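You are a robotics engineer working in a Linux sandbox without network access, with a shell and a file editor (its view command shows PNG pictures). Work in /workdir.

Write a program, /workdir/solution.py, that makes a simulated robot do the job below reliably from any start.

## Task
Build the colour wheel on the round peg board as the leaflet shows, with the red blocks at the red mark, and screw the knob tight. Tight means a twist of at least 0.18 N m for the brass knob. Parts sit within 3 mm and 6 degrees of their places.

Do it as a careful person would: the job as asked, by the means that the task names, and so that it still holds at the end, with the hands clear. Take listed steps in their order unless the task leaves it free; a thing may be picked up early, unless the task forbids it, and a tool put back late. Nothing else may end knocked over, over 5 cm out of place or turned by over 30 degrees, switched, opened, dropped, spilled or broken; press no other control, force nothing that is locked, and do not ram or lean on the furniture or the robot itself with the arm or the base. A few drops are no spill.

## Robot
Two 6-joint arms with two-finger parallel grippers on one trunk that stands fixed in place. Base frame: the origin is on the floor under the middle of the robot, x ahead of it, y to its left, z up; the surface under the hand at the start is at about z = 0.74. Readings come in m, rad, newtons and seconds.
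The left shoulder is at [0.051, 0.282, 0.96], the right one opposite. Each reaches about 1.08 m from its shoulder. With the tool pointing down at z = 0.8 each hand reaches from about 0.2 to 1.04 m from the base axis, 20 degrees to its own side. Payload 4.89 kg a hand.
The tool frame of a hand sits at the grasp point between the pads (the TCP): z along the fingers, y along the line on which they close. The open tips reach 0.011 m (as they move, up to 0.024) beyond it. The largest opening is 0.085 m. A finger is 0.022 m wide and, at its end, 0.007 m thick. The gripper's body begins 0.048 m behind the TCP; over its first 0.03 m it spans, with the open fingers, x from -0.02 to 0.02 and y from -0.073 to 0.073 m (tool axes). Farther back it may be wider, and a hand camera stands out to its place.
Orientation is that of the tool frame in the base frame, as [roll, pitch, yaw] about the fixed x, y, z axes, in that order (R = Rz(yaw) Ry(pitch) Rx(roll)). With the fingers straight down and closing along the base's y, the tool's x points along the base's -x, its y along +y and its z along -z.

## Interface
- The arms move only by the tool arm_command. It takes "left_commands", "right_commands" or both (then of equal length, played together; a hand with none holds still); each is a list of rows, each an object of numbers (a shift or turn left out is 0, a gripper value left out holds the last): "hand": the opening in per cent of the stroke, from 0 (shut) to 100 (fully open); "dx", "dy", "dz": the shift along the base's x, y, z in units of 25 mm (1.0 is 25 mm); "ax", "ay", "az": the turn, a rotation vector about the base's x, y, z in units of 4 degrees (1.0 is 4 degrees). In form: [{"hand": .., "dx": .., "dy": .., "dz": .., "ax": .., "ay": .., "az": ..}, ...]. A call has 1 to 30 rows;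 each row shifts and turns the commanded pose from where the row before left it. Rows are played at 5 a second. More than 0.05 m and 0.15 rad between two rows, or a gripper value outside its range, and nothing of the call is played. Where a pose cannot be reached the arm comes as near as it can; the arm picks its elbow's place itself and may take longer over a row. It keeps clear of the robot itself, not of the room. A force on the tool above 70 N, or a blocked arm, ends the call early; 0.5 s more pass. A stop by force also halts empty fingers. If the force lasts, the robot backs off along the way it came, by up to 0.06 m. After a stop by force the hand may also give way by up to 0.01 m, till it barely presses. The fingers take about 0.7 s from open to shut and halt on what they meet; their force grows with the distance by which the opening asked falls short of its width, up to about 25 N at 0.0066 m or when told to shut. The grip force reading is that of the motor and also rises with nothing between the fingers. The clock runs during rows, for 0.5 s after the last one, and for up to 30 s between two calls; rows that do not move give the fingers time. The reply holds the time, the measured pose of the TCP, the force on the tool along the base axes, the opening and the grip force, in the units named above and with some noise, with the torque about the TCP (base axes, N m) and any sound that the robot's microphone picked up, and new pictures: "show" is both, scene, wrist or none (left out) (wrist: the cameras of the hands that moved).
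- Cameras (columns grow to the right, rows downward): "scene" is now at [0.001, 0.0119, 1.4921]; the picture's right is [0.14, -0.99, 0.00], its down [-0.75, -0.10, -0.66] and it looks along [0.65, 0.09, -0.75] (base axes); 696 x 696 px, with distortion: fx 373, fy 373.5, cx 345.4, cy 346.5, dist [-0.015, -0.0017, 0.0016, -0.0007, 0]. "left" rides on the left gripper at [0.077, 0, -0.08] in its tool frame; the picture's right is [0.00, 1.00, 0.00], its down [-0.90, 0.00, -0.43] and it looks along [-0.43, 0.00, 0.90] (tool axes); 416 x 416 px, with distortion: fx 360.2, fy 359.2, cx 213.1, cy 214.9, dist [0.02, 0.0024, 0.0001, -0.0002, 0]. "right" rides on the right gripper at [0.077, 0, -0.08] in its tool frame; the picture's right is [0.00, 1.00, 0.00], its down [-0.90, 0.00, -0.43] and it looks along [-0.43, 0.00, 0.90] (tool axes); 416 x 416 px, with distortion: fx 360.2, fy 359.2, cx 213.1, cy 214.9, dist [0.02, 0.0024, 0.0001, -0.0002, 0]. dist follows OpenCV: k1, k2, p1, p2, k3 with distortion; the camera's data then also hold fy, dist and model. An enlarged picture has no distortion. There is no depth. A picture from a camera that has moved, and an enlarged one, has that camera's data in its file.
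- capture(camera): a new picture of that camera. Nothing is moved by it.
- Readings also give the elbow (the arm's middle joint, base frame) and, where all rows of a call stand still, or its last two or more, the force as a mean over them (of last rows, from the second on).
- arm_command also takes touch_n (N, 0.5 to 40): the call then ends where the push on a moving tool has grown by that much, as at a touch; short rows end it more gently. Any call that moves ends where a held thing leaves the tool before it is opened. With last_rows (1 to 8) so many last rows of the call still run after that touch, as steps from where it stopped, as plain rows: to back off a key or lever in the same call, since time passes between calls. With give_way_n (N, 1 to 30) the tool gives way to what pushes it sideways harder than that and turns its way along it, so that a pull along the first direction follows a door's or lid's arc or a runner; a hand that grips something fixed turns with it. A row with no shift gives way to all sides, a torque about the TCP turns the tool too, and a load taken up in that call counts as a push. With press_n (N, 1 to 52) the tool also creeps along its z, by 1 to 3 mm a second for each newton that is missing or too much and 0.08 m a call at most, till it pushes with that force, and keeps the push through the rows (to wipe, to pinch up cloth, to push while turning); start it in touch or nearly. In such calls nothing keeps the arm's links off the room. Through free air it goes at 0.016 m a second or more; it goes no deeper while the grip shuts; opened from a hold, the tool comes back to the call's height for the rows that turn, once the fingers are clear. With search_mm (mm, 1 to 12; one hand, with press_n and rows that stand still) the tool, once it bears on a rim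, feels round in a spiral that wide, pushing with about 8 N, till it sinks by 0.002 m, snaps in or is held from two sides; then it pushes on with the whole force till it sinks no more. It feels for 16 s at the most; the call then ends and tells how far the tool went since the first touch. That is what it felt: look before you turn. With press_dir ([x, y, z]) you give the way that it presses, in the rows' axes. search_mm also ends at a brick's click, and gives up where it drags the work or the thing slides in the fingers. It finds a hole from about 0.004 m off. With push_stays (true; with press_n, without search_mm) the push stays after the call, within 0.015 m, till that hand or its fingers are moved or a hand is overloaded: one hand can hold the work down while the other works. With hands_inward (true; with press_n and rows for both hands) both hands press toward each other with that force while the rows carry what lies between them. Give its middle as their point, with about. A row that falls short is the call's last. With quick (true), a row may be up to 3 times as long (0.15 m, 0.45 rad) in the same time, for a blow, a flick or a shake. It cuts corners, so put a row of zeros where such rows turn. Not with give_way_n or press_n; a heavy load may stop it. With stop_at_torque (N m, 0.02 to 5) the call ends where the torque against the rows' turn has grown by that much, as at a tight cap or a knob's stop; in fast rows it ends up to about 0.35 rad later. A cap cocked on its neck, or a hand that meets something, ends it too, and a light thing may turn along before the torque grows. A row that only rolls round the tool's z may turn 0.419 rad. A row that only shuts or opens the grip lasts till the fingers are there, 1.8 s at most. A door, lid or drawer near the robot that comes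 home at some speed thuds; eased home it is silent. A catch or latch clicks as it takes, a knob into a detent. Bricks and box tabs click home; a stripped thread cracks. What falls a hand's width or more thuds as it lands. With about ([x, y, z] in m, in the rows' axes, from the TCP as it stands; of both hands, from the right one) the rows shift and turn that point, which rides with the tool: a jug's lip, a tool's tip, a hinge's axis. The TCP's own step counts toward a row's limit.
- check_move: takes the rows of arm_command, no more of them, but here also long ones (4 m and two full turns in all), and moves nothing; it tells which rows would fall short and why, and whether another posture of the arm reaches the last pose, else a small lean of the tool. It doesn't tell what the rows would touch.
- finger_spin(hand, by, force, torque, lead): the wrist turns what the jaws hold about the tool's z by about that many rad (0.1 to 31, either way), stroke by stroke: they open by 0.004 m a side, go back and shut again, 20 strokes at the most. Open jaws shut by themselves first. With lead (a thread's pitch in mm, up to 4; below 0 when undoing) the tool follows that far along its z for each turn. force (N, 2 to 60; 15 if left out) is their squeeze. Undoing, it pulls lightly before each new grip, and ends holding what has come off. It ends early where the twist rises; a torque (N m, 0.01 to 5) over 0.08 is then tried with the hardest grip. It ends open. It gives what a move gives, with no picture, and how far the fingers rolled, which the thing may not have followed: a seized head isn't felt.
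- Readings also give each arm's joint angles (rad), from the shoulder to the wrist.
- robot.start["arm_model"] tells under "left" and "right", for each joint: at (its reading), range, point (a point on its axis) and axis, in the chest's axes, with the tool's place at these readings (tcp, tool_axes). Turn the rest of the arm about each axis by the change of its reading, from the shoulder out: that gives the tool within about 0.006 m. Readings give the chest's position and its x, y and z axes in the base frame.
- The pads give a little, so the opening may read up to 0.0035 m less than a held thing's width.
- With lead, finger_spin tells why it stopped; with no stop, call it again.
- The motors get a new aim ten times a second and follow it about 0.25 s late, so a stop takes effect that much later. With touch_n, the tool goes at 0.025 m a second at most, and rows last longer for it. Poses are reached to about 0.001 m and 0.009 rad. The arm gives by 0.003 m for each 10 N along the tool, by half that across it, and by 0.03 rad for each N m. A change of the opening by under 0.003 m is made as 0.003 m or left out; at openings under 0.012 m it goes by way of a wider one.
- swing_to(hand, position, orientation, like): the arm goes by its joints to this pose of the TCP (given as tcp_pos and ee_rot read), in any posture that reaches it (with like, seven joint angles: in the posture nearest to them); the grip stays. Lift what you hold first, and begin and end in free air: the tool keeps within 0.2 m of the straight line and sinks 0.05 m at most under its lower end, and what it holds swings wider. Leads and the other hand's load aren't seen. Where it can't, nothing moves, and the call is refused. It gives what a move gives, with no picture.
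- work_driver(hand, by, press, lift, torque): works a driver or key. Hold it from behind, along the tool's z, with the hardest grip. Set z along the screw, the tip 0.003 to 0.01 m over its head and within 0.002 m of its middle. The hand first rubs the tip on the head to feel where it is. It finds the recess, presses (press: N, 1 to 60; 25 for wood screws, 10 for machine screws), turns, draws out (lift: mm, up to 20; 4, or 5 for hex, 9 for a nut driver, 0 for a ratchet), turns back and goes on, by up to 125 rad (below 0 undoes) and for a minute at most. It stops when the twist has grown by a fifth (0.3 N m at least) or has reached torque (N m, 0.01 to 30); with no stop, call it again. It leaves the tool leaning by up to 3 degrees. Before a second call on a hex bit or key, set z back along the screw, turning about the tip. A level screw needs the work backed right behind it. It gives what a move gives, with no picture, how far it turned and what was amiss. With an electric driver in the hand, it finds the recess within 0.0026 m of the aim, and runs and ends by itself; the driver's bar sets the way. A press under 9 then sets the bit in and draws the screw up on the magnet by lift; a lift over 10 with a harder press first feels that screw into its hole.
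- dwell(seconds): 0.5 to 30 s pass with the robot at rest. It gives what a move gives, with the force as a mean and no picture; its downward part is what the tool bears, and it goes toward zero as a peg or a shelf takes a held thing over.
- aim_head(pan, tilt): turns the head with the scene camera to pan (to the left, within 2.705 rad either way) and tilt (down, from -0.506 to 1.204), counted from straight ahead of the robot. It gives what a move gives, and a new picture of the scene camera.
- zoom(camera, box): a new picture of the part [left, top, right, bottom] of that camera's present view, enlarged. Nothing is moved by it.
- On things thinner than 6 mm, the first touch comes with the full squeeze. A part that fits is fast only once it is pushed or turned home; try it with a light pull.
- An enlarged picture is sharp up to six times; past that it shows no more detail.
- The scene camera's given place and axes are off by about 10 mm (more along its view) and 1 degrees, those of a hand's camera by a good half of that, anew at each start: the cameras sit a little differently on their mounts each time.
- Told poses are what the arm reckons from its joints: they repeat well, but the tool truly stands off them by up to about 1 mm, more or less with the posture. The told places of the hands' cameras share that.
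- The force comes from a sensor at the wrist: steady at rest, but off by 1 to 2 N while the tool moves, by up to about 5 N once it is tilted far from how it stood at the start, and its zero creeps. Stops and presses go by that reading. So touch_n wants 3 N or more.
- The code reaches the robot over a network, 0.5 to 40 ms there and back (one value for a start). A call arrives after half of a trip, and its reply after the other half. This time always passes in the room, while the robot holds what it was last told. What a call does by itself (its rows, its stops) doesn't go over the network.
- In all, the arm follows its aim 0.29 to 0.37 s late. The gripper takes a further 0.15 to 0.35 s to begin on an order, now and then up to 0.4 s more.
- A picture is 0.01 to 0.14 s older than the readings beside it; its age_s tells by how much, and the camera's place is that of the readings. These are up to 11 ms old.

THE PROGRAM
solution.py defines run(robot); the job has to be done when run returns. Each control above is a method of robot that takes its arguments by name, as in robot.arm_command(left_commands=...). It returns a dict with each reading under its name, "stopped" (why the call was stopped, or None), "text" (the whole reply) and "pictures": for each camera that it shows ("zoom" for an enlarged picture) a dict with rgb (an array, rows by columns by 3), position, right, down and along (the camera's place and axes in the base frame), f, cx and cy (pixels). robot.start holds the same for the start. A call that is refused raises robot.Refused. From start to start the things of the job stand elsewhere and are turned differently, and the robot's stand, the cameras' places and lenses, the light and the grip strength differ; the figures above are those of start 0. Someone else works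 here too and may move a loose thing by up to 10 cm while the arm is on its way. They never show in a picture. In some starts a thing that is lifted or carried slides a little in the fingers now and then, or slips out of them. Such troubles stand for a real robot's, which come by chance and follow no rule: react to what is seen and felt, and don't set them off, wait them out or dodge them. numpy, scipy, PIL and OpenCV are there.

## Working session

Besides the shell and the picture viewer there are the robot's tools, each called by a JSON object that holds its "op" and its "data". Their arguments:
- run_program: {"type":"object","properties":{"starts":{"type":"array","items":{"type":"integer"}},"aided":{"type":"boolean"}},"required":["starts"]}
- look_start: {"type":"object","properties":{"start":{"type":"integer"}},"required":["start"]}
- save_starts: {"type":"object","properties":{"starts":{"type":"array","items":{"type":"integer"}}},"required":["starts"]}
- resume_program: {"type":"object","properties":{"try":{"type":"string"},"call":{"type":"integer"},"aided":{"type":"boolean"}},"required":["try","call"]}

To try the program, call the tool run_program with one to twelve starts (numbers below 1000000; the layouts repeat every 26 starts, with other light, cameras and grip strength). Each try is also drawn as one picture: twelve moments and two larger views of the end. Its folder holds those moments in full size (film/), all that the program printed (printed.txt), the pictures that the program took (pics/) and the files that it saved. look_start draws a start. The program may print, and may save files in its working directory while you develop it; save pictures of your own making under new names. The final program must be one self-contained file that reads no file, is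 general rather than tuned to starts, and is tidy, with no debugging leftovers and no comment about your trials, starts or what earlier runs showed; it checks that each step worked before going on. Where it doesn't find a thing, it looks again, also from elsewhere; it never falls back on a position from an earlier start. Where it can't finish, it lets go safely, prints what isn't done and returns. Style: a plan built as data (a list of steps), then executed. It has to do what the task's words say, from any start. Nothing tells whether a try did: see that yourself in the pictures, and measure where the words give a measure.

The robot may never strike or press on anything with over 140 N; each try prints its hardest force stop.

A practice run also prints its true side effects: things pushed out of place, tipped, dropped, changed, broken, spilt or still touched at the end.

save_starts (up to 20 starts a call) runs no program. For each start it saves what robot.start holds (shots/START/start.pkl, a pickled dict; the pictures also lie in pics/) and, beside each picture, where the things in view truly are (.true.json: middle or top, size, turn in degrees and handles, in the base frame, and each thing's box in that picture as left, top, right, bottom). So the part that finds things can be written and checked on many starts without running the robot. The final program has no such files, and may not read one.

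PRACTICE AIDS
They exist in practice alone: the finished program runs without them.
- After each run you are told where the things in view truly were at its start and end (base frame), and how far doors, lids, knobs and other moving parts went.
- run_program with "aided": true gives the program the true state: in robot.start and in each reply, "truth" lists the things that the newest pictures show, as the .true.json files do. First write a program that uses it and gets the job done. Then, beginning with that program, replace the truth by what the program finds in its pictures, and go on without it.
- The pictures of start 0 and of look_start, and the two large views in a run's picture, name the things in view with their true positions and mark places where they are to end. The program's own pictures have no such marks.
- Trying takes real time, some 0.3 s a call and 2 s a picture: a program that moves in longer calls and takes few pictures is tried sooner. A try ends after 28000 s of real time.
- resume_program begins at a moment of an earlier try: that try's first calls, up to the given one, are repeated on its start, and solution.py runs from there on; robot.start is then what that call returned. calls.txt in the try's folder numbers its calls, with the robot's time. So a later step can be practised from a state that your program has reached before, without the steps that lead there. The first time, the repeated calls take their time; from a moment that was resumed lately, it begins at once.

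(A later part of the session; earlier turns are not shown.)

{"op": "run_program", "data": {"starts": [220,221,224,225,226,227,228,229,230,231,232,233]}}

```text
start 220: the program ran to its end; ended at 945 s after 473 calls; force stops 0; side effects: none; picture: runs/042_start220/film.png
truly, at the start (base frame, m): round peg board middle [0.889, 0.182, 0.79], turned -83.0 degrees; deep red block middle [0.685, 0.364, 0.749], turned 42.0 degrees; deep orange block middle [0.805, 0.399, 0.749], turned -103.0 degrees; deep yellow block middle [1.057, 0.51, 0.749], turned -27.0 degrees; deep green block middle [0.895, 0.39, 0.749], turned -108.0 degrees; deep teal block middle [0.893, 0.511, 0.749], turned -13.0 degrees; deep blue block middle [0.687, 0.479, 0.749], turned 159.0 degrees; deep purple block middle [0.749, 0.566, 0.749], turned -165.0 degrees; deep pink block middle [1.009, 0.407, 0.749], turned 138.0 degrees; pale red block middle [0.999, -0.103, 0.755], turned -103.0 degrees; pale orange block middle [1.004, -0.02, 0.755], turned -131.0 degrees; pale yellow block middle [0.793, -0.162, 0.755], turned -119.0 degrees; pale green block middle [0.81, -0.084, 0.755], turned 99.0 degrees; pale teal block middle [0.699, 0.023, 0.755], turned -69.0 degrees; pale blue block middle [0.69, -0.064, 0.755], turned -18.0 degrees; pale purple block middle [0.868, -0.001, 0.755], turned 69.0 degrees
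truly, at the end (base frame, m): round peg board middle [0.889, 0.182, 0.79], turned -83.0 degrees; deep red block middle [0.807, 0.172, 0.769], turned 97.0 degrees; deep orange block middle [0.838, 0.118, 0.769], turned 142.0 degrees; deep yellow block middle [0.898, 0.101, 0.769], turned -173.0 degrees; deep green block middle [0.953, 0.132, 0.769], turned -128.0 degrees; deep teal block middle [0.97, 0.193, 0.769], turned -83.0 degrees; deep blue block middle [0.939, 0.247, 0.769], turned -38.0 degrees; deep purple block middle [0.878, 0.264, 0.769], turned 7.0 degrees; deep pink block middle [0.824, 0.233, 0.769], turned 52.0 degrees; pale red block middle [0.843, 0.177, 0.775], turned 97.0 degrees; pale orange block middle [0.86, 0.146, 0.775], turned 142.0 degrees; pale yellow block middle [0.894, 0.137, 0.775], turned -173.0 degrees; pale green block middle [0.925, 0.154, 0.775], turned -128.0 degrees; pale teal block middle [0.935, 0.188, 0.775], turned -83.0 degrees; pale blue block middle [0.917, 0.219, 0.775], turned -38.0 degrees; pale purple block middle [0.883, 0.228, 0.775], turned 7.0 degrees
fit the pale yellow block: the fingers did not get round the pale yellow block
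The brass knob took a twist of 0.30 N m.
The wheel is built and the knob is tight.

start 221: the program ran to its end; ended at 803 s after 425 calls; force stops 0; side effects: none; picture: runs/042_start221/film.png
truly, at the start (base frame, m): round peg board middle [0.851, 0.131, 0.79], turned -98.0 degrees; deep red block middle [0.676, 0.351, 0.749], turned 107.0 degrees; deep orange block middle [0.766, 0.352, 0.749], turned -81.0 degrees; deep yellow block middle [0.948, 0.454, 0.749], turned 10.0 degrees; deep green block middle [0.84, 0.364, 0.749], turned 115.0 degrees; deep teal block middle [0.814, 0.475, 0.749], turned 62.0 degrees; deep blue block middle [0.645, 0.499, 0.749], turned 132.0 degrees; deep purple block middle [0.727, 0.5, 0.749], turned 86.0 degrees; deep pink block middle [0.969, 0.37, 0.749], turned -95.0 degrees; pale red block middle [0.999, -0.204, 0.755], turned 52.0 degrees; pale orange block middle [0.967, -0.106, 0.755], turned 118.0 degrees; pale yellow block middle [0.676, -0.217, 0.755], turned -32.0 degrees; pale green block middle [0.757, -0.144, 0.755], turned 126.0 degrees; pale teal block middle [0.63, 0.028, 0.755], turned -56.0 degrees; pale blue block middle [0.647, -0.086, 0.755], turned -80.0 degrees; pale purple block middle [0.847, -0.057, 0.755], turned -69.0 degrees
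truly, at the end (base frame, m): round peg board middle [0.85, 0.131, 0.79], turned -99.0 degrees; deep red block middle [0.769, 0.144, 0.769], turned 81.0 degrees; deep orange block middle [0.784, 0.083, 0.769], turned 126.0 degrees; deep yellow block middle [0.837, 0.05, 0.769], turned 171.0 degrees; deep green block middle [0.898, 0.065, 0.769], turned -144.0 degrees; deep teal block middle [0.931, 0.118, 0.769], turned -99.0 degrees; deep blue block middle [0.916, 0.178, 0.769], turned -54.0 degrees; deep purple block middle [0.862, 0.211, 0.769], turned -9.0 degrees; deep pink block middle [0.801, 0.197, 0.769], turned 36.0 degrees; pale red block middle [0.804, 0.138, 0.775], turned 81.0 degrees; pale orange block middle [0.812, 0.104, 0.775], turned 126.0 degrees; pale yellow block middle [0.842, 0.085, 0.775], turned 171.0 degrees; pale green block middle [0.877, 0.094, 0.775], turned -144.0 degrees; pale teal block middle [0.895, 0.123, 0.775], turned -99.0 degrees; pale blue block middle [0.887, 0.158, 0.775], turned -54.0 degrees; pale purple block middle [0.857, 0.177, 0.775], turned -9.0 degrees
The brass knob took a twist of 0.28 N m.
The wheel is built and the knob is tight.

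start 224: the program ran to its end; ended at 839 s after 408 calls; force stops 0; side effects: none; picture: runs/042_start224/film.png
truly, at the start (base frame, m): round peg board middle [0.827, 0.137, 0.79], turned -87.0 degrees; deep red block middle [0.653, 0.271, 0.749], turned -84.0 degrees; deep orange block middle [0.669, 0.385, 0.749], turned 18.0 degrees; deep yellow block middle [0.947, 0.425, 0.749], turned 97.0 degrees; deep green block middle [0.756, 0.342, 0.749], turned -93.0 degrees; deep teal block middle [0.829, 0.364, 0.749], turned -59.0 degrees; deep blue block middle [0.631, 0.485, 0.749], turned 80.0 degrees; deep purple block middle [0.725, 0.52, 0.749], turned 115.0 degrees; deep pink block middle [0.941, 0.322, 0.749], turned -96.0 degrees; pale red block middle [0.973, -0.148, 0.755], turned -109.0 degrees; pale orange block middle [1.025, -0.027, 0.755], turned 0.0 degrees; pale yellow block middle [0.67, -0.1, 0.755], turned 126.0 degrees; pale green block middle [0.697, -0.191, 0.755], turned 33.0 degrees; pale teal block middle [0.775, -0.052, 0.755], turned -107.0 degrees; pale blue block middle [0.633, 0.085, 0.755], turned 172.0 degrees; pale purple block middle [0.891, -0.086, 0.755], turned -95.0 degrees
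truly, at the end (base frame, m): round peg board middle [0.825, 0.137, 0.79], turned -89.0 degrees; deep red block middle [0.744, 0.136, 0.769], turned 91.0 degrees; deep orange block middle [0.768, 0.078, 0.769], turned 138.0 degrees; deep yellow block middle [0.826, 0.055, 0.769], turned -179.0 degrees; deep green block middle [0.884, 0.081, 0.769], turned -134.0 degrees; deep teal block middle [0.907, 0.139, 0.769], turned -89.0 degrees; deep blue block middle [0.882, 0.196, 0.769], turned -44.0 degrees; deep purple block middle [0.824, 0.219, 0.769], turned 1.0 degrees; deep pink block middle [0.766, 0.194, 0.769], turned 46.0 degrees; pale red block middle [0.779, 0.136, 0.775], turned 91.0 degrees; pale orange block middle [0.793, 0.104, 0.775], turned 136.0 degrees; pale yellow block middle [0.826, 0.091, 0.775], turned -178.0 degrees; pale green block middle [0.858, 0.105, 0.775], turned -134.0 degrees; pale teal block middle [0.871, 0.138, 0.775], turned -89.0 degrees; pale blue block middle [0.857, 0.17, 0.775], turned -44.0 degrees; pale purple block middle [0.824, 0.184, 0.775], turned 1.0 degrees
The brass knob took a twist of 0.27 N m.
The wheel is built and the knob is tight.

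start 225: the program ran to its end; ended at 1010 s after 571 calls; force stops 0; side effects: none; picture: runs/042_start225/film.png
truly, at the start (base frame, m): round peg board middle [0.876, 0.031, 0.79], turned 178.0 degrees; deep red block middle [0.7, 0.012, 0.749], turned -94.0 degrees; deep orange block middle [0.722, 0.216, 0.749], turned -114.0 degrees; deep yellow block middle [0.928, 0.363, 0.749], turned -99.0 degrees; deep green block middle [0.86, 0.229, 0.749], turned -105.0 degrees; deep teal block middle [0.853, 0.335, 0.749], turned -114.0 degrees; deep blue block middle [0.669, 0.319, 0.749], turned 91.0 degrees; deep purple block middle [0.777, 0.368, 0.749], turned -77.0 degrees; deep pink block middle [0.937, 0.252, 0.749], turned -71.0 degrees; pale red block middle [0.952, -0.261, 0.755], turned -28.0 degrees; pale orange block middle [0.973, -0.168, 0.755], turned -157.0 degrees; pale yellow block middle [0.7, -0.188, 0.755], turned 92.0 degrees; pale green block middle [0.9, -0.173, 0.755], turned -65.0 degrees; pale teal block middle [0.704, -0.096, 0.755], turned -91.0 degrees; pale blue block middle [0.65, -0.081, 0.755], turned 108.0 degrees; pale purple block middle [0.779, -0.176, 0.755], turned -85.0 degrees
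truly, at the end (base frame, m): round peg board middle [0.855, 0.031, 0.79], turned 178.0 degrees; deep red block middle [0.857, 0.113, 0.769], turned -2.0 degrees; deep orange block middle [0.799, 0.091, 0.769], turned 43.0 degrees; deep yellow block middle [0.773, 0.034, 0.769], turned 88.0 degrees; deep green block middle [0.795, -0.025, 0.769], turned 133.0 degrees; deep teal block middle [0.852, -0.051, 0.769], turned 178.0 degrees; deep blue block middle [0.91, -0.029, 0.769], turned -137.0 degrees; deep purple block middle [0.936, 0.028, 0.769], turned -92.0 degrees; deep pink block middle [0.915, 0.087, 0.769], turned -47.0 degrees; pale red block middle [0.857, 0.077, 0.775], turned -2.0 degrees; pale orange block middle [0.823, 0.065, 0.775], turned 43.0 degrees; pale yellow block middle [0.809, 0.033, 0.775], turned 88.0 degrees; pale green block middle [0.822, 0.0, 0.775], turned 133.0 degrees; pale teal block middle [0.853, -0.015, 0.775], turned 178.0 degrees; pale blue block middle [0.887, -0.002, 0.775], turned -137.0 degrees; pale purple block middle [0.901, 0.029, 0.775], turned -92.0 degrees
fit the deep yellow block: stopped in row 10 (left hand): the held thing left the tool; the commanded pose is now the measured one
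fit the deep yellow block: the fingers did not get round the deep yellow block
fit the deep teal block: the fingers did not get round the deep teal block
The brass knob took a twist of 0.30 N m.
The wheel is built and the knob is tight.

start 226: the program ran to its end; ended at 834 s after 419 calls; force stops 0; side effects: none; picture: runs/042_start226/film.png
truly, at the start (base frame, m): round peg board middle [0.83, 0.07, 0.79], turned -90.0 degrees; deep red block middle [0.657, 0.276, 0.749], turned -13.0 degrees; deep orange block middle [0.775, 0.248, 0.749], turned 87.0 degrees; deep yellow block middle [1.051, 0.436, 0.749], turned -109.0 degrees; deep green block middle [0.832, 0.277, 0.749], turned -92.0 degrees; deep teal block middle [0.909, 0.376, 0.749], turned -57.0 degrees; deep blue block middle [0.684, 0.384, 0.749], turned -72.0 degrees; deep purple block middle [0.794, 0.406, 0.749], turned -67.0 degrees; deep pink block middle [0.917, 0.24, 0.749], turned -157.0 degrees; pale red block middle [1.065, -0.158, 0.755], turned -98.0 degrees; pale orange block middle [0.966, -0.124, 0.755], turned 141.0 degrees; pale yellow block middle [0.668, -0.216, 0.755], turned -154.0 degrees; pale green block middle [0.849, -0.265, 0.755], turned 163.0 degrees; pale teal block middle [0.746, -0.103, 0.755], turned -64.0 degrees; pale blue block middle [0.766, -0.193, 0.755], turned -60.0 degrees; pale purple block middle [0.897, -0.095, 0.755], turned -73.0 degrees
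truly, at the end (base frame, m): round peg board middle [0.827, 0.07, 0.79], turned -90.0 degrees; deep red block middle [0.746, 0.07, 0.769], turned 90.0 degrees; deep orange block middle [0.769, 0.012, 0.769], turned 135.0 degrees; deep yellow block middle [0.827, -0.012, 0.769], turned 180.0 degrees; deep green block middle [0.885, 0.012, 0.769], turned -135.0 degrees; deep teal block middle [0.909, 0.069, 0.769], turned -91.0 degrees; deep blue block middle [0.886, 0.127, 0.769], turned -45.0 degrees; deep purple block middle [0.828, 0.152, 0.769], turned 0.0 degrees; deep pink block middle [0.77, 0.128, 0.769], turned 45.0 degrees; pale red block middle [0.781, 0.07, 0.775], turned 90.0 degrees; pale orange block middle [0.795, 0.038, 0.775], turned 134.0 degrees; pale yellow block middle [0.827, 0.023, 0.775], turned 180.0 degrees; pale green block middle [0.86, 0.036, 0.775], turned -135.0 degrees; pale teal block middle [0.873, 0.07, 0.775], turned -90.0 degrees; pale blue block middle [0.86, 0.102, 0.775], turned -45.0 degrees; pale purple block middle [0.828, 0.116, 0.775], turned -1.0 degrees
The brass knob took a twist of 0.25 N m.
The wheel is built and the knob is tight.

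start 227: the program ran to its end; ended at 775 s after 414 calls; force stops 0; side effects: none; picture: runs/042_start227/film.png
truly, at the start (base frame, m): round peg board middle [0.812, 0.04, 0.79], turned -90.0 degrees; deep red block middle [0.677, 0.232, 0.749], turned 11.0 degrees; deep orange block middle [0.779, 0.248, 0.749], turned 99.0 degrees; deep yellow block middle [1.019, 0.34, 0.749], turned 55.0 degrees; deep green block middle [0.869, 0.223, 0.749], turned 103.0 degrees; deep teal block middle [0.848, 0.366, 0.749], turned -136.0 degrees; deep blue block middle [0.64, 0.337, 0.749], turned -97.0 degrees; deep purple block middle [0.755, 0.356, 0.749], turned 93.0 degrees; deep pink block middle [0.931, 0.252, 0.749], turned -91.0 degrees; pale red block middle [0.958, -0.274, 0.755], turned 42.0 degrees; pale orange block middle [0.962, -0.126, 0.755], turned -26.0 degrees; pale yellow block middle [0.639, -0.22, 0.755], turned -110.0 degrees; pale green block middle [0.723, -0.233, 0.755], turned -178.0 degrees; pale teal block middle [0.759, -0.157, 0.755], turned -91.0 degrees; pale blue block middle [0.627, -0.137, 0.755], turned 81.0 degrees; pale purple block middle [0.868, -0.132, 0.755], turned -114.0 degrees
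truly, at the end (base frame, m): round peg board middle [0.813, 0.04, 0.79], turned -90.0 degrees; deep red block middle [0.731, 0.04, 0.769], turned 90.0 degrees; deep orange block middle [0.755, -0.018, 0.769], turned 135.0 degrees; deep yellow block middle [0.813, -0.042, 0.769], turned 180.0 degrees; deep green block middle [0.871, -0.018, 0.769], turned -135.0 degrees; deep teal block middle [0.895, 0.04, 0.769], turned -90.0 degrees; deep blue block middle [0.871, 0.098, 0.769], turned -45.0 degrees; deep purple block middle [0.813, 0.121, 0.769], turned 0.0 degrees; deep pink block middle [0.756, 0.098, 0.769], turned 45.0 degrees; pale red block middle [0.767, 0.04, 0.775], turned 90.0 degrees; pale orange block middle [0.781, 0.007, 0.775], turned 135.0 degrees; pale yellow block middle [0.813, -0.006, 0.775], turned 180.0 degrees; pale green block middle [0.846, 0.007, 0.775], turned -135.0 degrees; pale teal block middle [0.859, 0.04, 0.775], turned -90.0 degrees; pale blue block middle [0.846, 0.072, 0.775], turned -45.0 degrees; pale purple block middle [0.813, 0.085, 0.775], turned 0.0 degrees
fit the deep purple block: stopped in row 8 (left hand): the held thing left the tool; the commanded pose is now the measured one
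The brass knob took a twist of 0.26 N m.
The wheel is built and the knob is tight.

start 228: the program ran to its end; ended at 816 s after 409 calls; force stops 0; side effects: none; picture: runs/042_start228/film.png
truly, at the start (base frame, m): round peg board middle [0.844, 0.139, 0.79], turned -88.0 degrees; deep red block middle [0.653, 0.261, 0.749], turned -25.0 degrees; deep orange block middle [0.753, 0.343, 0.749], turned -101.0 degrees; deep yellow block middle [0.954, 0.476, 0.749], turned 48.0 degrees; deep green block middle [0.831, 0.337, 0.749], turned -116.0 degrees; deep teal block middle [0.866, 0.445, 0.749], turned -95.0 degrees; deep blue block middle [0.654, 0.402, 0.749], turned -16.0 degrees; deep purple block middle [0.739, 0.48, 0.749], turned -89.0 degrees; deep pink block middle [0.978, 0.337, 0.749], turned 57.0 degrees; pale red block middle [1.054, -0.17, 0.755], turned -23.0 degrees; pale orange block middle [0.785, -0.041, 0.755], turned -65.0 degrees; pale yellow block middle [0.659, -0.174, 0.755], turned -110.0 degrees; pale green block middle [0.749, -0.223, 0.755], turned 46.0 degrees; pale teal block middle [0.77, -0.11, 0.755], turned 170.0 degrees; pale blue block middle [0.699, -0.056, 0.755], turned 166.0 degrees; pale purple block middle [0.928, -0.043, 0.755], turned -51.0 degrees
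truly, at the end (base frame, m): round peg board middle [0.844, 0.139, 0.79], turned -88.0 degrees; deep red block middle [0.762, 0.136, 0.769], turned 93.0 degrees; deep orange block middle [0.788, 0.079, 0.769], turned 137.0 degrees; deep yellow block middle [0.846, 0.057, 0.769], turned -178.0 degrees; deep green block middle [0.904, 0.083, 0.769], turned -132.0 degrees; deep teal block middle [0.926, 0.143, 0.769], turned -88.0 degrees; deep blue block middle [0.899, 0.199, 0.769], turned -43.0 degrees; deep purple block middle [0.84, 0.221, 0.769], turned 2.0 degrees; deep pink block middle [0.783, 0.195, 0.769], turned 47.0 degrees; pale red block middle [0.797, 0.137, 0.775], turned 92.0 degrees; pale orange block middle [0.812, 0.105, 0.775], turned 137.0 degrees; pale yellow block middle [0.845, 0.093, 0.775], turned -178.0 degrees; pale green block middle [0.877, 0.108, 0.775], turned -133.0 degrees; pale teal block middle [0.89, 0.141, 0.775], turned -88.0 degrees; pale blue block middle [0.875, 0.173, 0.775], turned -43.0 degrees; pale purple block middle [0.842, 0.185, 0.775], turned 3.0 degrees
The brass knob took a twist of 0.31 N m.
The wheel is built and the knob is tight.

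start 229: the program ran to its end; ended at 894 s after 474 calls; force stops 0; side effects: none; picture: runs/042_start229/film.png
truly, at the start (base frame, m): round peg board middle [0.814, 0.1, 0.79], turned -91.0 degrees; deep red block middle [0.679, 0.351, 0.749], turned -94.0 degrees; deep orange block middle [0.761, 0.296, 0.749], turned -73.0 degrees; deep yellow block middle [1.082, 0.411, 0.749], turned 14.0 degrees; deep green block middle [0.868, 0.327, 0.749], turned -51.0 degrees; deep teal block middle [0.933, 0.477, 0.749], turned -72.0 degrees; deep blue block middle [0.661, 0.502, 0.749], turned -86.0 degrees; deep purple block middle [0.788, 0.484, 0.749], turned -82.0 degrees; deep pink block middle [1.005, 0.313, 0.749], turned 105.0 degrees; pale red block middle [0.904, -0.185, 0.755], turned 126.0 degrees; pale orange block middle [0.934, -0.074, 0.755], turned 176.0 degrees; pale yellow block middle [0.616, -0.177, 0.755], turned -95.0 degrees; pale green block middle [0.733, -0.198, 0.755], turned -53.0 degrees; pale teal block middle [0.716, -0.105, 0.755], turned -124.0 degrees; pale blue block middle [0.653, 0.015, 0.755], turned 94.0 degrees; pale purple block middle [0.858, -0.077, 0.755], turned -171.0 degrees
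truly, at the end (base frame, m): round peg board middle [0.775, 0.129, 0.79], turned -89.0 degrees; deep red block middle [0.694, 0.127, 0.769], turned 91.0 degrees; deep orange block middle [0.719, 0.07, 0.769], turned 136.0 degrees; deep yellow block middle [0.777, 0.047, 0.769], turned -179.0 degrees; deep green block middle [0.833, 0.072, 0.769], turned -134.0 degrees; deep teal block middle [0.856, 0.13, 0.769], turned -89.0 degrees; deep blue block middle [0.831, 0.187, 0.769], turned -44.0 degrees; deep purple block middle [0.774, 0.211, 0.769], turned 1.0 degrees; deep pink block middle [0.716, 0.186, 0.769], turned 46.0 degrees; pale red block middle [0.729, 0.128, 0.775], turned 90.0 degrees; pale orange block middle [0.743, 0.096, 0.775], turned 136.0 degrees; pale yellow block middle [0.776, 0.082, 0.775], turned -179.0 degrees; pale green block middle [0.808, 0.096, 0.775], turned -134.0 degrees; pale teal block middle [0.821, 0.129, 0.775], turned -89.0 degrees; pale blue block middle [0.807, 0.162, 0.775], turned -45.0 degrees; pale purple block middle [0.774, 0.175, 0.775], turned 1.0 degrees
fit the pale purple block: stopped in row 7 (right hand): the held thing left the tool; the commanded pose is now the measured one
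fit the white disc: stopped in row 9 (right hand): the held thing left the tool; the commanded pose is now the measured one
The brass knob took a twist of 0.28 N m.
The wheel is built and the knob is tight.

start 230: the program ran to its end; ended at 804 s after 400 calls; force stops 0; side effects: none; picture: runs/042_start230/film.png
truly, at the start (base frame, m): round peg board middle [0.807, 0.093, 0.79], turned -91.0 degrees; deep red block middle [0.629, 0.228, 0.749], turned -97.0 degrees; deep orange block middle [0.744, 0.288, 0.749], turned -96.0 degrees; deep yellow block middle [1.022, 0.383, 0.749], turned -100.0 degrees; deep green block middle [0.807, 0.281, 0.749], turned -85.0 degrees; deep teal block middle [0.841, 0.392, 0.749], turned -90.0 degrees; deep blue block middle [0.647, 0.432, 0.749], turned 30.0 degrees; deep purple block middle [0.754, 0.431, 0.749], turned 147.0 degrees; deep pink block middle [0.926, 0.306, 0.749], turned 62.0 degrees; pale red block middle [0.904, -0.222, 0.755], turned -69.0 degrees; pale orange block middle [0.922, -0.114, 0.755], turned -136.0 degrees; pale yellow block middle [0.645, -0.224, 0.755], turned -63.0 degrees; pale green block middle [0.728, -0.235, 0.755], turned 92.0 degrees; pale teal block middle [0.814, -0.167, 0.755], turned -87.0 degrees; pale blue block middle [0.737, -0.112, 0.755], turned 84.0 degrees; pale purple block middle [0.832, -0.074, 0.755], turned -23.0 degrees
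truly, at the end (base frame, m): round peg board middle [0.805, 0.094, 0.79], turned -91.0 degrees; deep red block middle [0.724, 0.096, 0.769], turned 89.0 degrees; deep orange block middle [0.746, 0.037, 0.769], turned 133.0 degrees; deep yellow block middle [0.803, 0.012, 0.769], turned 178.0 degrees; deep green block middle [0.862, 0.035, 0.769], turned -135.0 degrees; deep teal block middle [0.887, 0.092, 0.769], turned -92.0 degrees; deep blue block middle [0.864, 0.151, 0.769], turned -46.0 degrees; deep purple block middle [0.807, 0.176, 0.769], turned -1.0 degrees; deep pink block middle [0.749, 0.153, 0.769], turned 43.0 degrees; pale red block middle [0.759, 0.094, 0.775], turned 88.0 degrees; pale orange block middle [0.772, 0.062, 0.775], turned 134.0 degrees; pale yellow block middle [0.804, 0.048, 0.775], turned 178.0 degrees; pale green block middle [0.837, 0.06, 0.775], turned -137.0 degrees; pale teal block middle [0.852, 0.093, 0.775], turned -92.0 degrees; pale blue block middle [0.838, 0.126, 0.775], turned -47.0 degrees; pale purple block middle [0.806, 0.14, 0.775], turned -1.0 degrees
The brass knob took a twist of 0.26 N m.
The wheel is built and the knob is tight.

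start 231: the program ran to its end; ended at 991 s after 548 calls; force stops 0; side effects: none; picture: runs/042_start231/film.png
truly, at the start (base frame, m): round peg board middle [0.846, 0.193, 0.79], turned -90.0 degrees; deep red block middle [0.659, 0.392, 0.749], turned -5.0 degrees; deep orange block middle [0.661, 0.294, 0.749], turned -106.0 degrees; deep yellow block middle [1.002, 0.506, 0.749], turned -55.0 degrees; deep green block middle [0.793, 0.378, 0.749], turned -96.0 degrees; deep teal block middle [0.873, 0.521, 0.749], turned 76.0 degrees; deep blue block middle [0.648, 0.531, 0.749], turned -95.0 degrees; deep purple block middle [0.744, 0.498, 0.749], turned -68.0 degrees; deep pink block middle [0.951, 0.402, 0.749], turned 55.0 degrees; pale red block middle [0.856, -0.169, 0.755], turned 94.0 degrees; pale orange block middle [0.917, 0.002, 0.755], turned -167.0 degrees; pale yellow block middle [0.697, -0.228, 0.755], turned -155.0 degrees; pale green block middle [0.727, -0.087, 0.755], turned 47.0 degrees; pale teal block middle [0.657, 0.093, 0.755], turned -60.0 degrees; pale blue block middle [0.679, -0.001, 0.755], turned -75.0 degrees; pale purple block middle [0.745, 0.006, 0.755], turned 161.0 degrees
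truly, at the end (base frame, m): round peg board middle [0.846, 0.194, 0.79], turned -90.0 degrees; deep red block middle [0.765, 0.194, 0.769], turned 90.0 degrees; deep orange block middle [0.789, 0.136, 0.769], turned 135.0 degrees; deep yellow block middle [0.846, 0.112, 0.769], turned -180.0 degrees; deep green block middle [0.905, 0.136, 0.769], turned -135.0 degrees; deep teal block middle [0.929, 0.194, 0.769], turned -90.0 degrees; deep blue block middle [0.904, 0.251, 0.769], turned -44.0 degrees; deep purple block middle [0.846, 0.276, 0.769], turned 0.0 degrees; deep pink block middle [0.788, 0.252, 0.769], turned 45.0 degrees; pale red block middle [0.801, 0.194, 0.775], turned 90.0 degrees; pale orange block middle [0.814, 0.161, 0.775], turned 135.0 degrees; pale yellow block middle [0.846, 0.148, 0.775], turned -180.0 degrees; pale green block middle [0.879, 0.161, 0.775], turned -135.0 degrees; pale teal block middle [0.893, 0.194, 0.775], turned -90.0 degrees; pale blue block middle [0.879, 0.227, 0.775], turned -45.0 degrees; pale purple block middle [0.846, 0.24, 0.775], turned 0.0 degrees
fit the deep red block: the deep red block sits askew in the fingers
fit the deep purple block: the fingers did not get round the deep purple block
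The brass knob took a twist of 0.30 N m.
The wheel is built and the knob is tight.

start 232: the program ran to its end; ended at 817 s after 415 calls; force stops 0; side effects: none; picture: runs/042_start232/film.png
truly, at the start (base frame, m): round peg board middle [0.83, 0.12, 0.79], turned -90.0 degrees; deep red block middle [0.662, 0.302, 0.749], turned -163.0 degrees; deep orange block middle [0.767, 0.302, 0.749], turned -76.0 degrees; deep yellow block middle [0.915, 0.446, 0.749], turned -111.0 degrees; deep green block middle [0.855, 0.321, 0.749], turned -90.0 degrees; deep teal block middle [0.834, 0.428, 0.749], turned -97.0 degrees; deep blue block middle [0.678, 0.45, 0.749], turned -120.0 degrees; deep purple block middle [0.751, 0.404, 0.749], turned -93.0 degrees; deep pink block middle [0.936, 0.3, 0.749], turned 153.0 degrees; pale red block middle [1.017, -0.086, 0.755], turned -101.0 degrees; pale orange block middle [0.984, -0.001, 0.755], turned -95.0 degrees; pale yellow block middle [0.666, -0.079, 0.755], turned -3.0 degrees; pale green block middle [0.87, -0.166, 0.755], turned -57.0 degrees; pale teal block middle [0.765, -0.095, 0.755], turned 129.0 degrees; pale blue block middle [0.663, -0.016, 0.755], turned -41.0 degrees; pale purple block middle [0.835, -0.064, 0.755], turned -85.0 degrees
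truly, at the end (base frame, m): round peg board middle [0.83, 0.12, 0.79], turned -90.0 degrees; deep red block middle [0.748, 0.119, 0.769], turned 90.0 degrees; deep orange block middle [0.772, 0.062, 0.769], turned 135.0 degrees; deep yellow block middle [0.829, 0.038, 0.769], turned 179.0 degrees; deep green block middle [0.887, 0.061, 0.769], turned -135.0 degrees; deep teal block middle [0.911, 0.12, 0.769], turned -90.0 degrees; deep blue block middle [0.888, 0.178, 0.769], turned -45.0 degrees; deep purple block middle [0.83, 0.201, 0.769], turned 0.0 degrees; deep pink block middle [0.772, 0.177, 0.769], turned 45.0 degrees; pale red block middle [0.783, 0.12, 0.775], turned 90.0 degrees; pale orange block middle [0.797, 0.087, 0.775], turned 135.0 degrees; pale yellow block middle [0.829, 0.073, 0.775], turned -180.0 degrees; pale green block middle [0.862, 0.087, 0.775], turned -135.0 degrees; pale teal block middle [0.876, 0.119, 0.775], turned -90.0 degrees; pale blue block middle [0.862, 0.152, 0.775], turned -45.0 degrees; pale purple block middle [0.829, 0.165, 0.775], turned 0.0 degrees
fit the deep pink block: the fingers did not get round the deep pink block
fit the pale orange block: the pale orange block has slid in the fingers
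The brass knob took a twist of 0.26 N m.
The wheel is built and the knob is tight.

start 233: the program ran to its end; ended at 966 s after 520 calls; force stops 0; side effects: none; picture: runs/042_start233/film.png
truly, at the start (base frame, m): round peg board middle [0.831, 0.032, 0.79], turned -87.0 degrees; deep red block middle [0.634, 0.213, 0.749], turned -15.0 degrees; deep orange block middle [0.647, 0.116, 0.749], turned -130.0 degrees; deep yellow block middle [0.982, 0.371, 0.749], turned -157.0 degrees; deep green block middle [0.794, 0.238, 0.749], turned 18.0 degrees; deep teal block middle [0.893, 0.383, 0.749], turned -76.0 degrees; deep blue block middle [0.691, 0.306, 0.749], turned -126.0 degrees; deep purple block middle [0.775, 0.34, 0.749], turned -100.0 degrees; deep pink block middle [0.956, 0.232, 0.749], turned 34.0 degrees; pale red block middle [1.07, -0.209, 0.755], turned -122.0 degrees; pale orange block middle [0.907, -0.149, 0.755], turned -28.0 degrees; pale yellow block middle [0.755, -0.331, 0.755], turned -97.0 degrees; pale green block middle [0.725, -0.249, 0.755], turned -26.0 degrees; pale teal block middle [0.705, -0.156, 0.755], turned -97.0 degrees; pale blue block middle [0.631, 0.008, 0.755], turned 18.0 degrees; pale purple block middle [0.78, -0.176, 0.755], turned -70.0 degrees
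truly, at the end (base frame, m): round peg board middle [0.878, 0.081, 0.79], turned -86.0 degrees; deep red block middle [0.797, 0.074, 0.769], turned 94.0 degrees; deep orange block middle [0.825, 0.019, 0.769], turned 140.0 degrees; deep yellow block middle [0.884, -0.001, 0.769], turned -175.0 degrees; deep green block middle [0.941, 0.028, 0.769], turned -131.0 degrees; deep teal block middle [0.96, 0.087, 0.769], turned -86.0 degrees; deep blue block middle [0.931, 0.143, 0.769], turned -41.0 degrees; deep purple block middle [0.872, 0.163, 0.769], turned 4.0 degrees; deep pink block middle [0.816, 0.134, 0.769], turned 49.0 degrees; pale red block middle [0.832, 0.077, 0.775], turned 94.0 degrees; pale orange block middle [0.848, 0.046, 0.775], turned 140.0 degrees; pale yellow block middle [0.881, 0.035, 0.775], turned -175.0 degrees; pale green block middle [0.913, 0.051, 0.775], turned -130.0 degrees; pale teal block middle [0.924, 0.084, 0.775], turned -86.0 degrees; pale blue block middle [0.908, 0.116, 0.775], turned -41.0 degrees; pale purple block middle [0.874, 0.127, 0.775], turned 4.0 degrees
fit the deep red block: stopped in row 12 (left hand): the held thing left the tool; the commanded pose is now the measured one
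fit the deep blue block: stopped in row 8 (left hand): the held thing left the tool; the commanded pose is now the measured one
fit the pale red block: stopped in row 5 (right hand): the held thing left the tool; the commanded pose is now the measured one
fit the pale purple block: stopped in row 6 (left hand): the held thing left the tool; the commanded pose is now the measured one
The brass knob took a twist of 0.26 N m.
The wheel is built and the knob is tight.
```

```bash
cd /workdir/dev && cat ends.py && python3 ends.py 042; ls /workdir/runs/042_start233 /workdir/runs/042_start233/film; cat /workdir/runs/042_start233/printed.txt; head -c 5000 /workdir/runs/042_start233/calls.txt
```

```text
"""leaflet and last hand picture of each run: ends.py prefix"""
import glob,sys,cv2,numpy as np
ims=[]
for d in sorted(sum((glob.glob('/workdir/runs/%s*'%p) for p in sys.argv[1:]),[])):
    z=cv2.imread(sorted(glob.glob(d+'/pics/*zoom*.png'))[1])[110:340,300:560]
    h=cv2.imread(sorted([f for f in glob.glob(d+'/pics/*.png') if 'left' in f or 'right' in f],key=lambda f:int(f.split('/')[-1].split('_')[0]))[-1])
    im=np.hstack([cv2.resize(z,(416,416),interpolation=cv2.INTER_CUBIC),h]); cv2.putText(im,d.split('_')[-1],(420,20),0,.7,(0,255,255),2); ims.append(im)
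ims+=[ims[0]*0]*(len(ims)%2)
cv2.imwrite('/workdir/pics/m.png',np.vstack([np.hstack(ims[i:i+2]) for i in range(0,len(ims),2)]))
/workdir/runs/042_start233:
calls.txt
film
film.png
pics
printed.txt
solution.py

/workdir/runs/042_start233/film:
00_0s.png
01_30s.png
02_71s.png
03_97s.png
04_142s.png
05_215s.png
06_301s.png
07_420s.png
08_588s.png
09_694s.png
10_847s.png
11_966s.png
fit the deep red block: stopped in row 12 (left hand): the held thing left the tool; the commanded pose is now the measured one
fit the deep blue block: stopped in row 8 (left hand): the held thing left the tool; the commanded pose is now the measured one
fit the pale red block: stopped in row 5 (right hand): the held thing left the tool; the commanded pose is now the measured one
fit the pale purple block: stopped in row 6 (left hand): the held thing left the tool; the commanded pose is now the measured one
The brass knob took a twist of 0.26 N m.
The wheel is built and the knob is tight.
1 2.3 s arm_command
2 4.3 s arm_command
3 5.4 s aim_head
4 5.5 s zoom
5 6.6 s aim_head
6 6.7 s zoom
7 9.8 s arm_command
8 9.8 s capture
9 11.7 s arm_command
10 11.7 s capture
11 13.6 s arm_command
12 13.6 s capture
13 16.1 s arm_command
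14 16.1 s capture
15 17.8 s arm_command
16 17.9 s capture
17 19.9 s arm_command
18 19.9 s capture
19 21.8 s arm_command
20 21.9 s capture
21 28.9 s arm_command
22 30.0 s aim_head
23 30.1 s zoom
24 33.3 s arm_command
25 33.3 s capture
26 35.4 s arm_command
27 35.4 s capture
28 37.3 s arm_command
29 37.3 s capture
30 40.0 s arm_command
31 40.0 s capture
32 41.4 s arm_command
33 41.5 s capture
34 43.4 s arm_command
35 43.4 s capture
36 45.2 s arm_command
37 45.3 s capture
38 52.7 s arm_command
39 54.5 s arm_command
40 54.5 s capture
41 57.5 s arm_command
42 57.5 s capture
43 60.2 s arm_command
44 60.2 s capture
45 63.0 s arm_command
46 63.0 s capture
47 65.9 s arm_command
48 65.9 s capture
49 68.3 s arm_command
50 68.3 s capture
51 71.2 s arm_command
52 71.2 s capture
53 73.5 s arm_command
54 73.5 s capture
55 75.7 s arm_command
56 75.8 s capture
57 79.4 s arm_command
58 81.9 s arm_command
59 81.9 s capture
60 84.1 s arm_command
61 84.2 s capture
62 86.2 s arm_command
63 86.2 s capture
64 88.7 s arm_command
65 88.7 s capture
66 90.6 s arm_command
67 90.7 s capture
68 92.4 s arm_command
69 92.4 s capture
70 94.4 s arm_command
71 94.5 s capture
72 96.2 s arm_command
73 97.2 s aim_head
74 97.3 s zoom
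75 100.2 s arm_command
76 100.2 s capture
77 101.2 s arm_command
78 103.3 s arm_command
79 105.1 s arm_command
80 106.1 s arm_command
81 109.1 s arm_command
82 110.9 s arm_command
83 111.0 s capture
84 113.9 s arm_command
85 113.9 s capture
86 117.1 s arm_command
87 117.2 s capture
88 119.0 s arm_command
89 119.1 s capture
90 121.1 s arm_command
91 121.2 s capture
92 124.6 s arm_command
93 124.6 s capture
94 125.7 s arm_command
95 127.7 s arm_command
96 129.5 s arm_command
97 130.5 s arm_command
98 134.4 s arm_command
99 134.4 s capture
100 135.5 s arm_command
101 137.9 s arm_command
102 139.1 s arm_command
103 140.5 s arm_command
104 140.6 s capture
105 142.2 s arm_command
106 142.3 s capture
107 143.3 s arm_command
108 145.1 s arm_command
109 146.9 s arm_command
110 148.0 s arm_command
111 152.5 s arm_command
112 152.5 s capture
113 153.8 s arm_command
114 156.2 s arm_command
115 157.4 s arm_command
116 158.8 s arm_command
117 158.8 s capture
118 162.0 s arm_command
119 162.0 s capture
120 163.2 s arm_command
121 165.0 s arm_command
122 166.4 s arm_command
123 167.5 s arm_command
124 173.1 s arm_command
125 173.1 s capture
126 174.3 s arm_command
127 176.8 s arm_command
128 193.6 s arm_command
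129 195.6 s arm_command
130 197.0 s arm_command
131 197.1 s capture
132 200.9 s arm_command
133 201.0 s capture
134 202.0 s arm_command
135 203.8 s arm_command
136 205.7 s arm_command
137 206.7 s arm_command
138 209.9 s arm_command
139 209.9 s capture
140 213.8 s arm_command
141 215.4 s arm_command
142 216.8 s arm_command
143 216.8 s capture
144 219.3 s arm_command
145 222.7 s arm_command
146 222.8 s capture
147 223.8 s arm_command
148 225.8 s arm_command
149 227.8 s arm_command
150 228.8 s arm_command
151 233.8 s arm_command
152 233.8 s capture
153 234.8 s arm_command
154 237.3 s arm_command
155 239.9 s arm_command
156 241.7 s arm_command
157 243.1 s arm_command
158 243.1 s capture
159 245.0 s arm_command
160 245.1 s capture
161 246.8 s arm_command
162 246.8 s capture
163 248.3 s arm_command
164 248.3 s capture
165 252.4 s arm_command
166 255.4 s arm_command
167 255.4 s capture
168 256.4 s arm_command
169 258.5 s arm_command
170 260.3 s arm_command
171 261.3 s arm_command
172 263.9 s arm_command
173 263.9 s capture
174 265.0 s arm_command
175 267.4 s arm_command
176 269.0 s arm_command
177 270.4 s arm_command
178 270.5 s capture
179 273.2 s arm_command
180 273.2 s capture
181 275.1 s arm_command
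182 277.1 s arm_command
183 279.1 s arm_command
184 280.2 s arm_command
185 282.2 s arm_command
186 284.9 s arm_command
187 284.9 s capture
188 288.9 s arm_command
189 290.1 s arm_command
190 291.5 s arm_command
191 291.6 s capture
192 293.8 s arm_command
193 293.9 s capture
194 296.2 s arm_command
195 296.2 s capture
196 298.8 s arm_command
197 298.8 s capture
198 300.9 s arm_command
199 300.9 s capture
200 303.0 s arm_command
201 303.0 s capture
202 305.7 s arm_command
203 305.7 s capture
204 306.8 s arm_command
205 308.6 s arm_command
206 310.4 s arm_command
207 311.4 s arm_command
208 315.7 s arm_command
209 315.7 s capture
210 316.8 s arm_command
211 319.2 s arm_command
212 320.4 s arm_command
213 321.8 s arm_command
214 321.9 s capture
215 326.8 s arm_command
216 326.8 s capture
217 327.8 s arm_command
218 329.9 s arm_command
219 331.9 s arm_command
220 332.9 s arm_command
221 337.5 s arm_command
222 337.5 s capture
223 338.6 s arm_command
224 341.0 s arm_command
225 342.6 s arm_command
226 344.1 s arm_command
227 344.1 s capture
228 347.4 s arm_command
229 347.4 s capture
230 348.5 s arm_comman
```

```bash
cd /workdir && grep -n "def \|^class " solution.py | sed -n 1,200p
```

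```text
27:def turn(vector):
31:def turns(vectors):
35:def rotvec(matrix):
39:def pose(place=(0, 0, 0), axes=None):
47:def flat(x, y, z, yaw=0.0):
51:def nudge(change):
56:def shifted(frame, shift):
60:def raised(frame, height):
64:def backed(tool, distance):
69:def apply(frame, points):
73:def apply_each(frames, points):
77:def laid(down):
82:def unit(vectors):
86:def heading(angle):
90:def tilt_of(frame):
94:def apart(a, b):
99:def near_to(points, others, distance):
104:class Solid:
108:    def __init__(self, corners, pitch=2 * MM):
127:    def distance(self, points):
131:    def hides(self, eye, points, margin=0.0):
140:    def falls_on(self, down):
145:    def posed(self, middles, axes, level):
154:def edge_rows(a, b, normal, other_normal, pitch):
160:def moved_edges(frame, edges):
164:def painted(corners, pitch=2 * MM):
170:def ring(radius, z, sides=32):
174:def lathe(profile, sides=32, pitch=2 * MM):
179:def cuboid(low, high):
185:def wedge(depth, length, height):
194:class View:
197:    def __init__(self, picture, mount, screens=(), white=0j):
214:    def eye(self):
218:    def uncovered(self):
225:    def remounted(self, mount):
229:    def tint(self, logs):
233:    def colours(self, points):
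238:    def outline(self, solid, frame):
241:    def pixels(self, points):
251:    def project(self, points):
254:    def inside(self, pixels, border=0):
257:    def faces(self, points):
261:    def sees(self, points, bodies=(), border=3):
271:def sample(image, pixels):
278:def visible_edges(view, edges, frame, bodies=()):
291:def nearest_steps(view, pixels, normals, reach):
309:class Fit:
317:def fit_edges(scenes, place, spreads, reaches):
335:        def misses(trial):
354:def fit_pose(views, edges, guess, spreads, reaches, bodies=(), pivot=None):
360:    def moved(values):
390:class Kind:
398:    def __post_init__(self):
429:class Part:
439:    def middle(self, frame):
442:    def strays(self, frame, other):
447:    def lose(self, frame):
451:def kit():
464:def level_grid(low, high, z, pitch):
469:def of_hue(tints, hues, strengths, slack=0):
475:def white_of(views, points):
482:def find_rim(view, z):
494:def colour_matches(view, boards, seated=()):
503:def shows_mark(view, board):
507:def find_board(views, z, seated=()):
522:def rough_mount(views, z):
524:    def rims(depth):
533:def in_sight(view, part, frame, bodies=()):
538:def looks_like(view, part, frame, bodies=()):
553:def confirm(views, part, guess, bodies=(), reaches=(7, 4, 2, 1.5)):
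561:class Clues:
564:    def __init__(self, view, part):
584:    def index(self, pixels):
588:    def likeness(self, points, unseen):
592:    def holes(self, frames):
603:    def scores(self, frames, spread):
621:def right_way_up(views, part, frame):
629:def search_pose(views, part, middles, level, upright=False):
660:def find_held(view, solid, guess, pinch_point):
665:    def fit_from(start, swing, reach=10):
669:    def merit(fit):
692:class World:
695:    def __init__(self):
706:    def tall_clutter(self):
709:    def named(self, name):
712:    def seated(self):
715:    def loose(self):
718:    def lost(self):
721:    def free_pegs(self):
724:    def place_of(self, part):
727:    def on_board(self, part):
730:    def neighbours(self, part):
737:    def bodies(self, but=None, board=None):
743:    def cloud(self, but=None, bold=False):
755:    def board_edges(self, but=None):
760:    def beside_board(self):
763:    def sight_board(self, views):
775:    def calibrate(self, views, mount, level_known):
789:    def fit_board(self, view, guess, but=None):
793:    def track_board(self, view, but=None):
801:    def refind_board(self, view):
813:    def in_seat(self, views, part):
821:    def room(self, part, middles):
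829:    def in_view(self, view, heights):
835:    def discover(self, view, part):
844:    def glimpse(self, view, part, ruled_out):
852:    def identify(self, views, part, spot):
877:    def at_rest(self, part, frame):
883:    def observe(self, view, but=None):
894:    def chart(self, view):
907:    def bare_pixels(self, view):
944:class Mishap(Exception):
948:def fingertip(gap):
953:def fingers(tool, gap):
959:def hand_boxes(gap):
971:def lowest(tools, gap):
978:class Arm:
981:    def __init__(self, side, start):
987:    def wrist(self, place, along):
997:    def roll(self, tools):
1001:    def slack(self, tools):
1005:    def spare(self, tools):
1013:    def within_reach(self, tools):
1021:    def line(self, a, b, pitch):
1036:    def clearance(self, tools, gap, cloud, level, load=None):
1061:class Hand(Arm):
1064:    def __init__(self, side, robot, readings):
1077:    def tool(self):
1082:    def gap(self):
1086:    def twist(self):
1090:    def is_out(self):
1094:    def load(self):
1097:    def call(self, control, **arguments):
1105:    def follow(self, tools, gap=None, **options):
1122:    def glide(self, *corners, gap=None):
1135:    def feel(self, *corners, force=7.0, pitch=4 * MM):
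1140:    def search(self):
1145:    def set_gap(self, gap):
1148:    def look(self):
1153:def pointing_down(yaw, lean=0.0):
1173:class Grip:
1180:class Move:
1187:def pinch(middle, yaw, lean, gap, floor, top):
1196:def grips_of(kind, leans=LEANS, askew=False):
1218:def grips_all_round(kind):
1242:def releases(kind):
1258:def lets_go(tools, gap, level):
1264:def spun(frame, kind):
1269:def rise_of(part):
1274:def lift_of(world, part):
1279:def spare_at_work(hand, tools, rise):
1284:def reach_cost(hand, tools, rise):
1292:def seat_grips(kind):
1297:class Planner:
1300:    def __init__(self, world, hands, part, bold=False):
1307:    def crowding(self, hand, tool, gap):
1316:    def best(self, start, targets, grips, rise, costs=0.0, hands=None, accept=None):
1345:    def to_seat(self, start):
1349:    def spots(self, near, keep_out, elbow_room):
1359:    def to_handy_spot(self, keep_out):
1379:    def to_open_spot(self, keep_out, holder=None):
1403:    def open_grips(self):
1412:    def from_hand(self, hand, targets, rise):
1417:def scattered(points, costs, distance):
1426:def cache_by_pose(function):
1429:    def cached(frame):
1437:def route(world, hand, goal, gap):
1441:    def room(tools):
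1457:def viewpoint(world, hand, point, distance, roll=None, slant=0.0, bearing=None):
1477:def board_shift(world, hands, origin):
1482:    def spare(shifts):
1487:    def cramping(middles):
1499:    def in_the_way(points):
1509:def to_post(world, hands, shift):
1536:class Unfinished(Exception):
1540:class Builder:
1541:    def __init__(self, robot):
1550:    def travel(self, hand, goal, gap=None):
1556:    def stand_clear(self):
1561:    def look_at(self, hand, point, distance, roll=None, slant=0.0, bearing=None):
1569:    def look_around(self, point):
1576:    def nearer_hand(self, point):
1579:    def head_view(self, point, span=None):
1594:    def spot_board(self):
1605:    def locate_board(self):
1608:    def chart_table(self):
1624:    def calibrate(self, side):
1644:    def sweep(self, near, distance, slant):
1656:    def survey(self):
1667:    def seek(self, part):
1687:    def take_stock(self):
1697:    def refind_board(self):
1708:    def take(self, part, move):
1733:    def withdraw(self, hand):
1736:    def leave(self, hand, gap):
1741:    def carry(self, hand, target, rise):
1755:    def set_down(self, hand, target):
1768:    def over_seat(self, hand):
1777:    def insert(self, hand, target):
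1799:    def put_in(self, hand, target):
```

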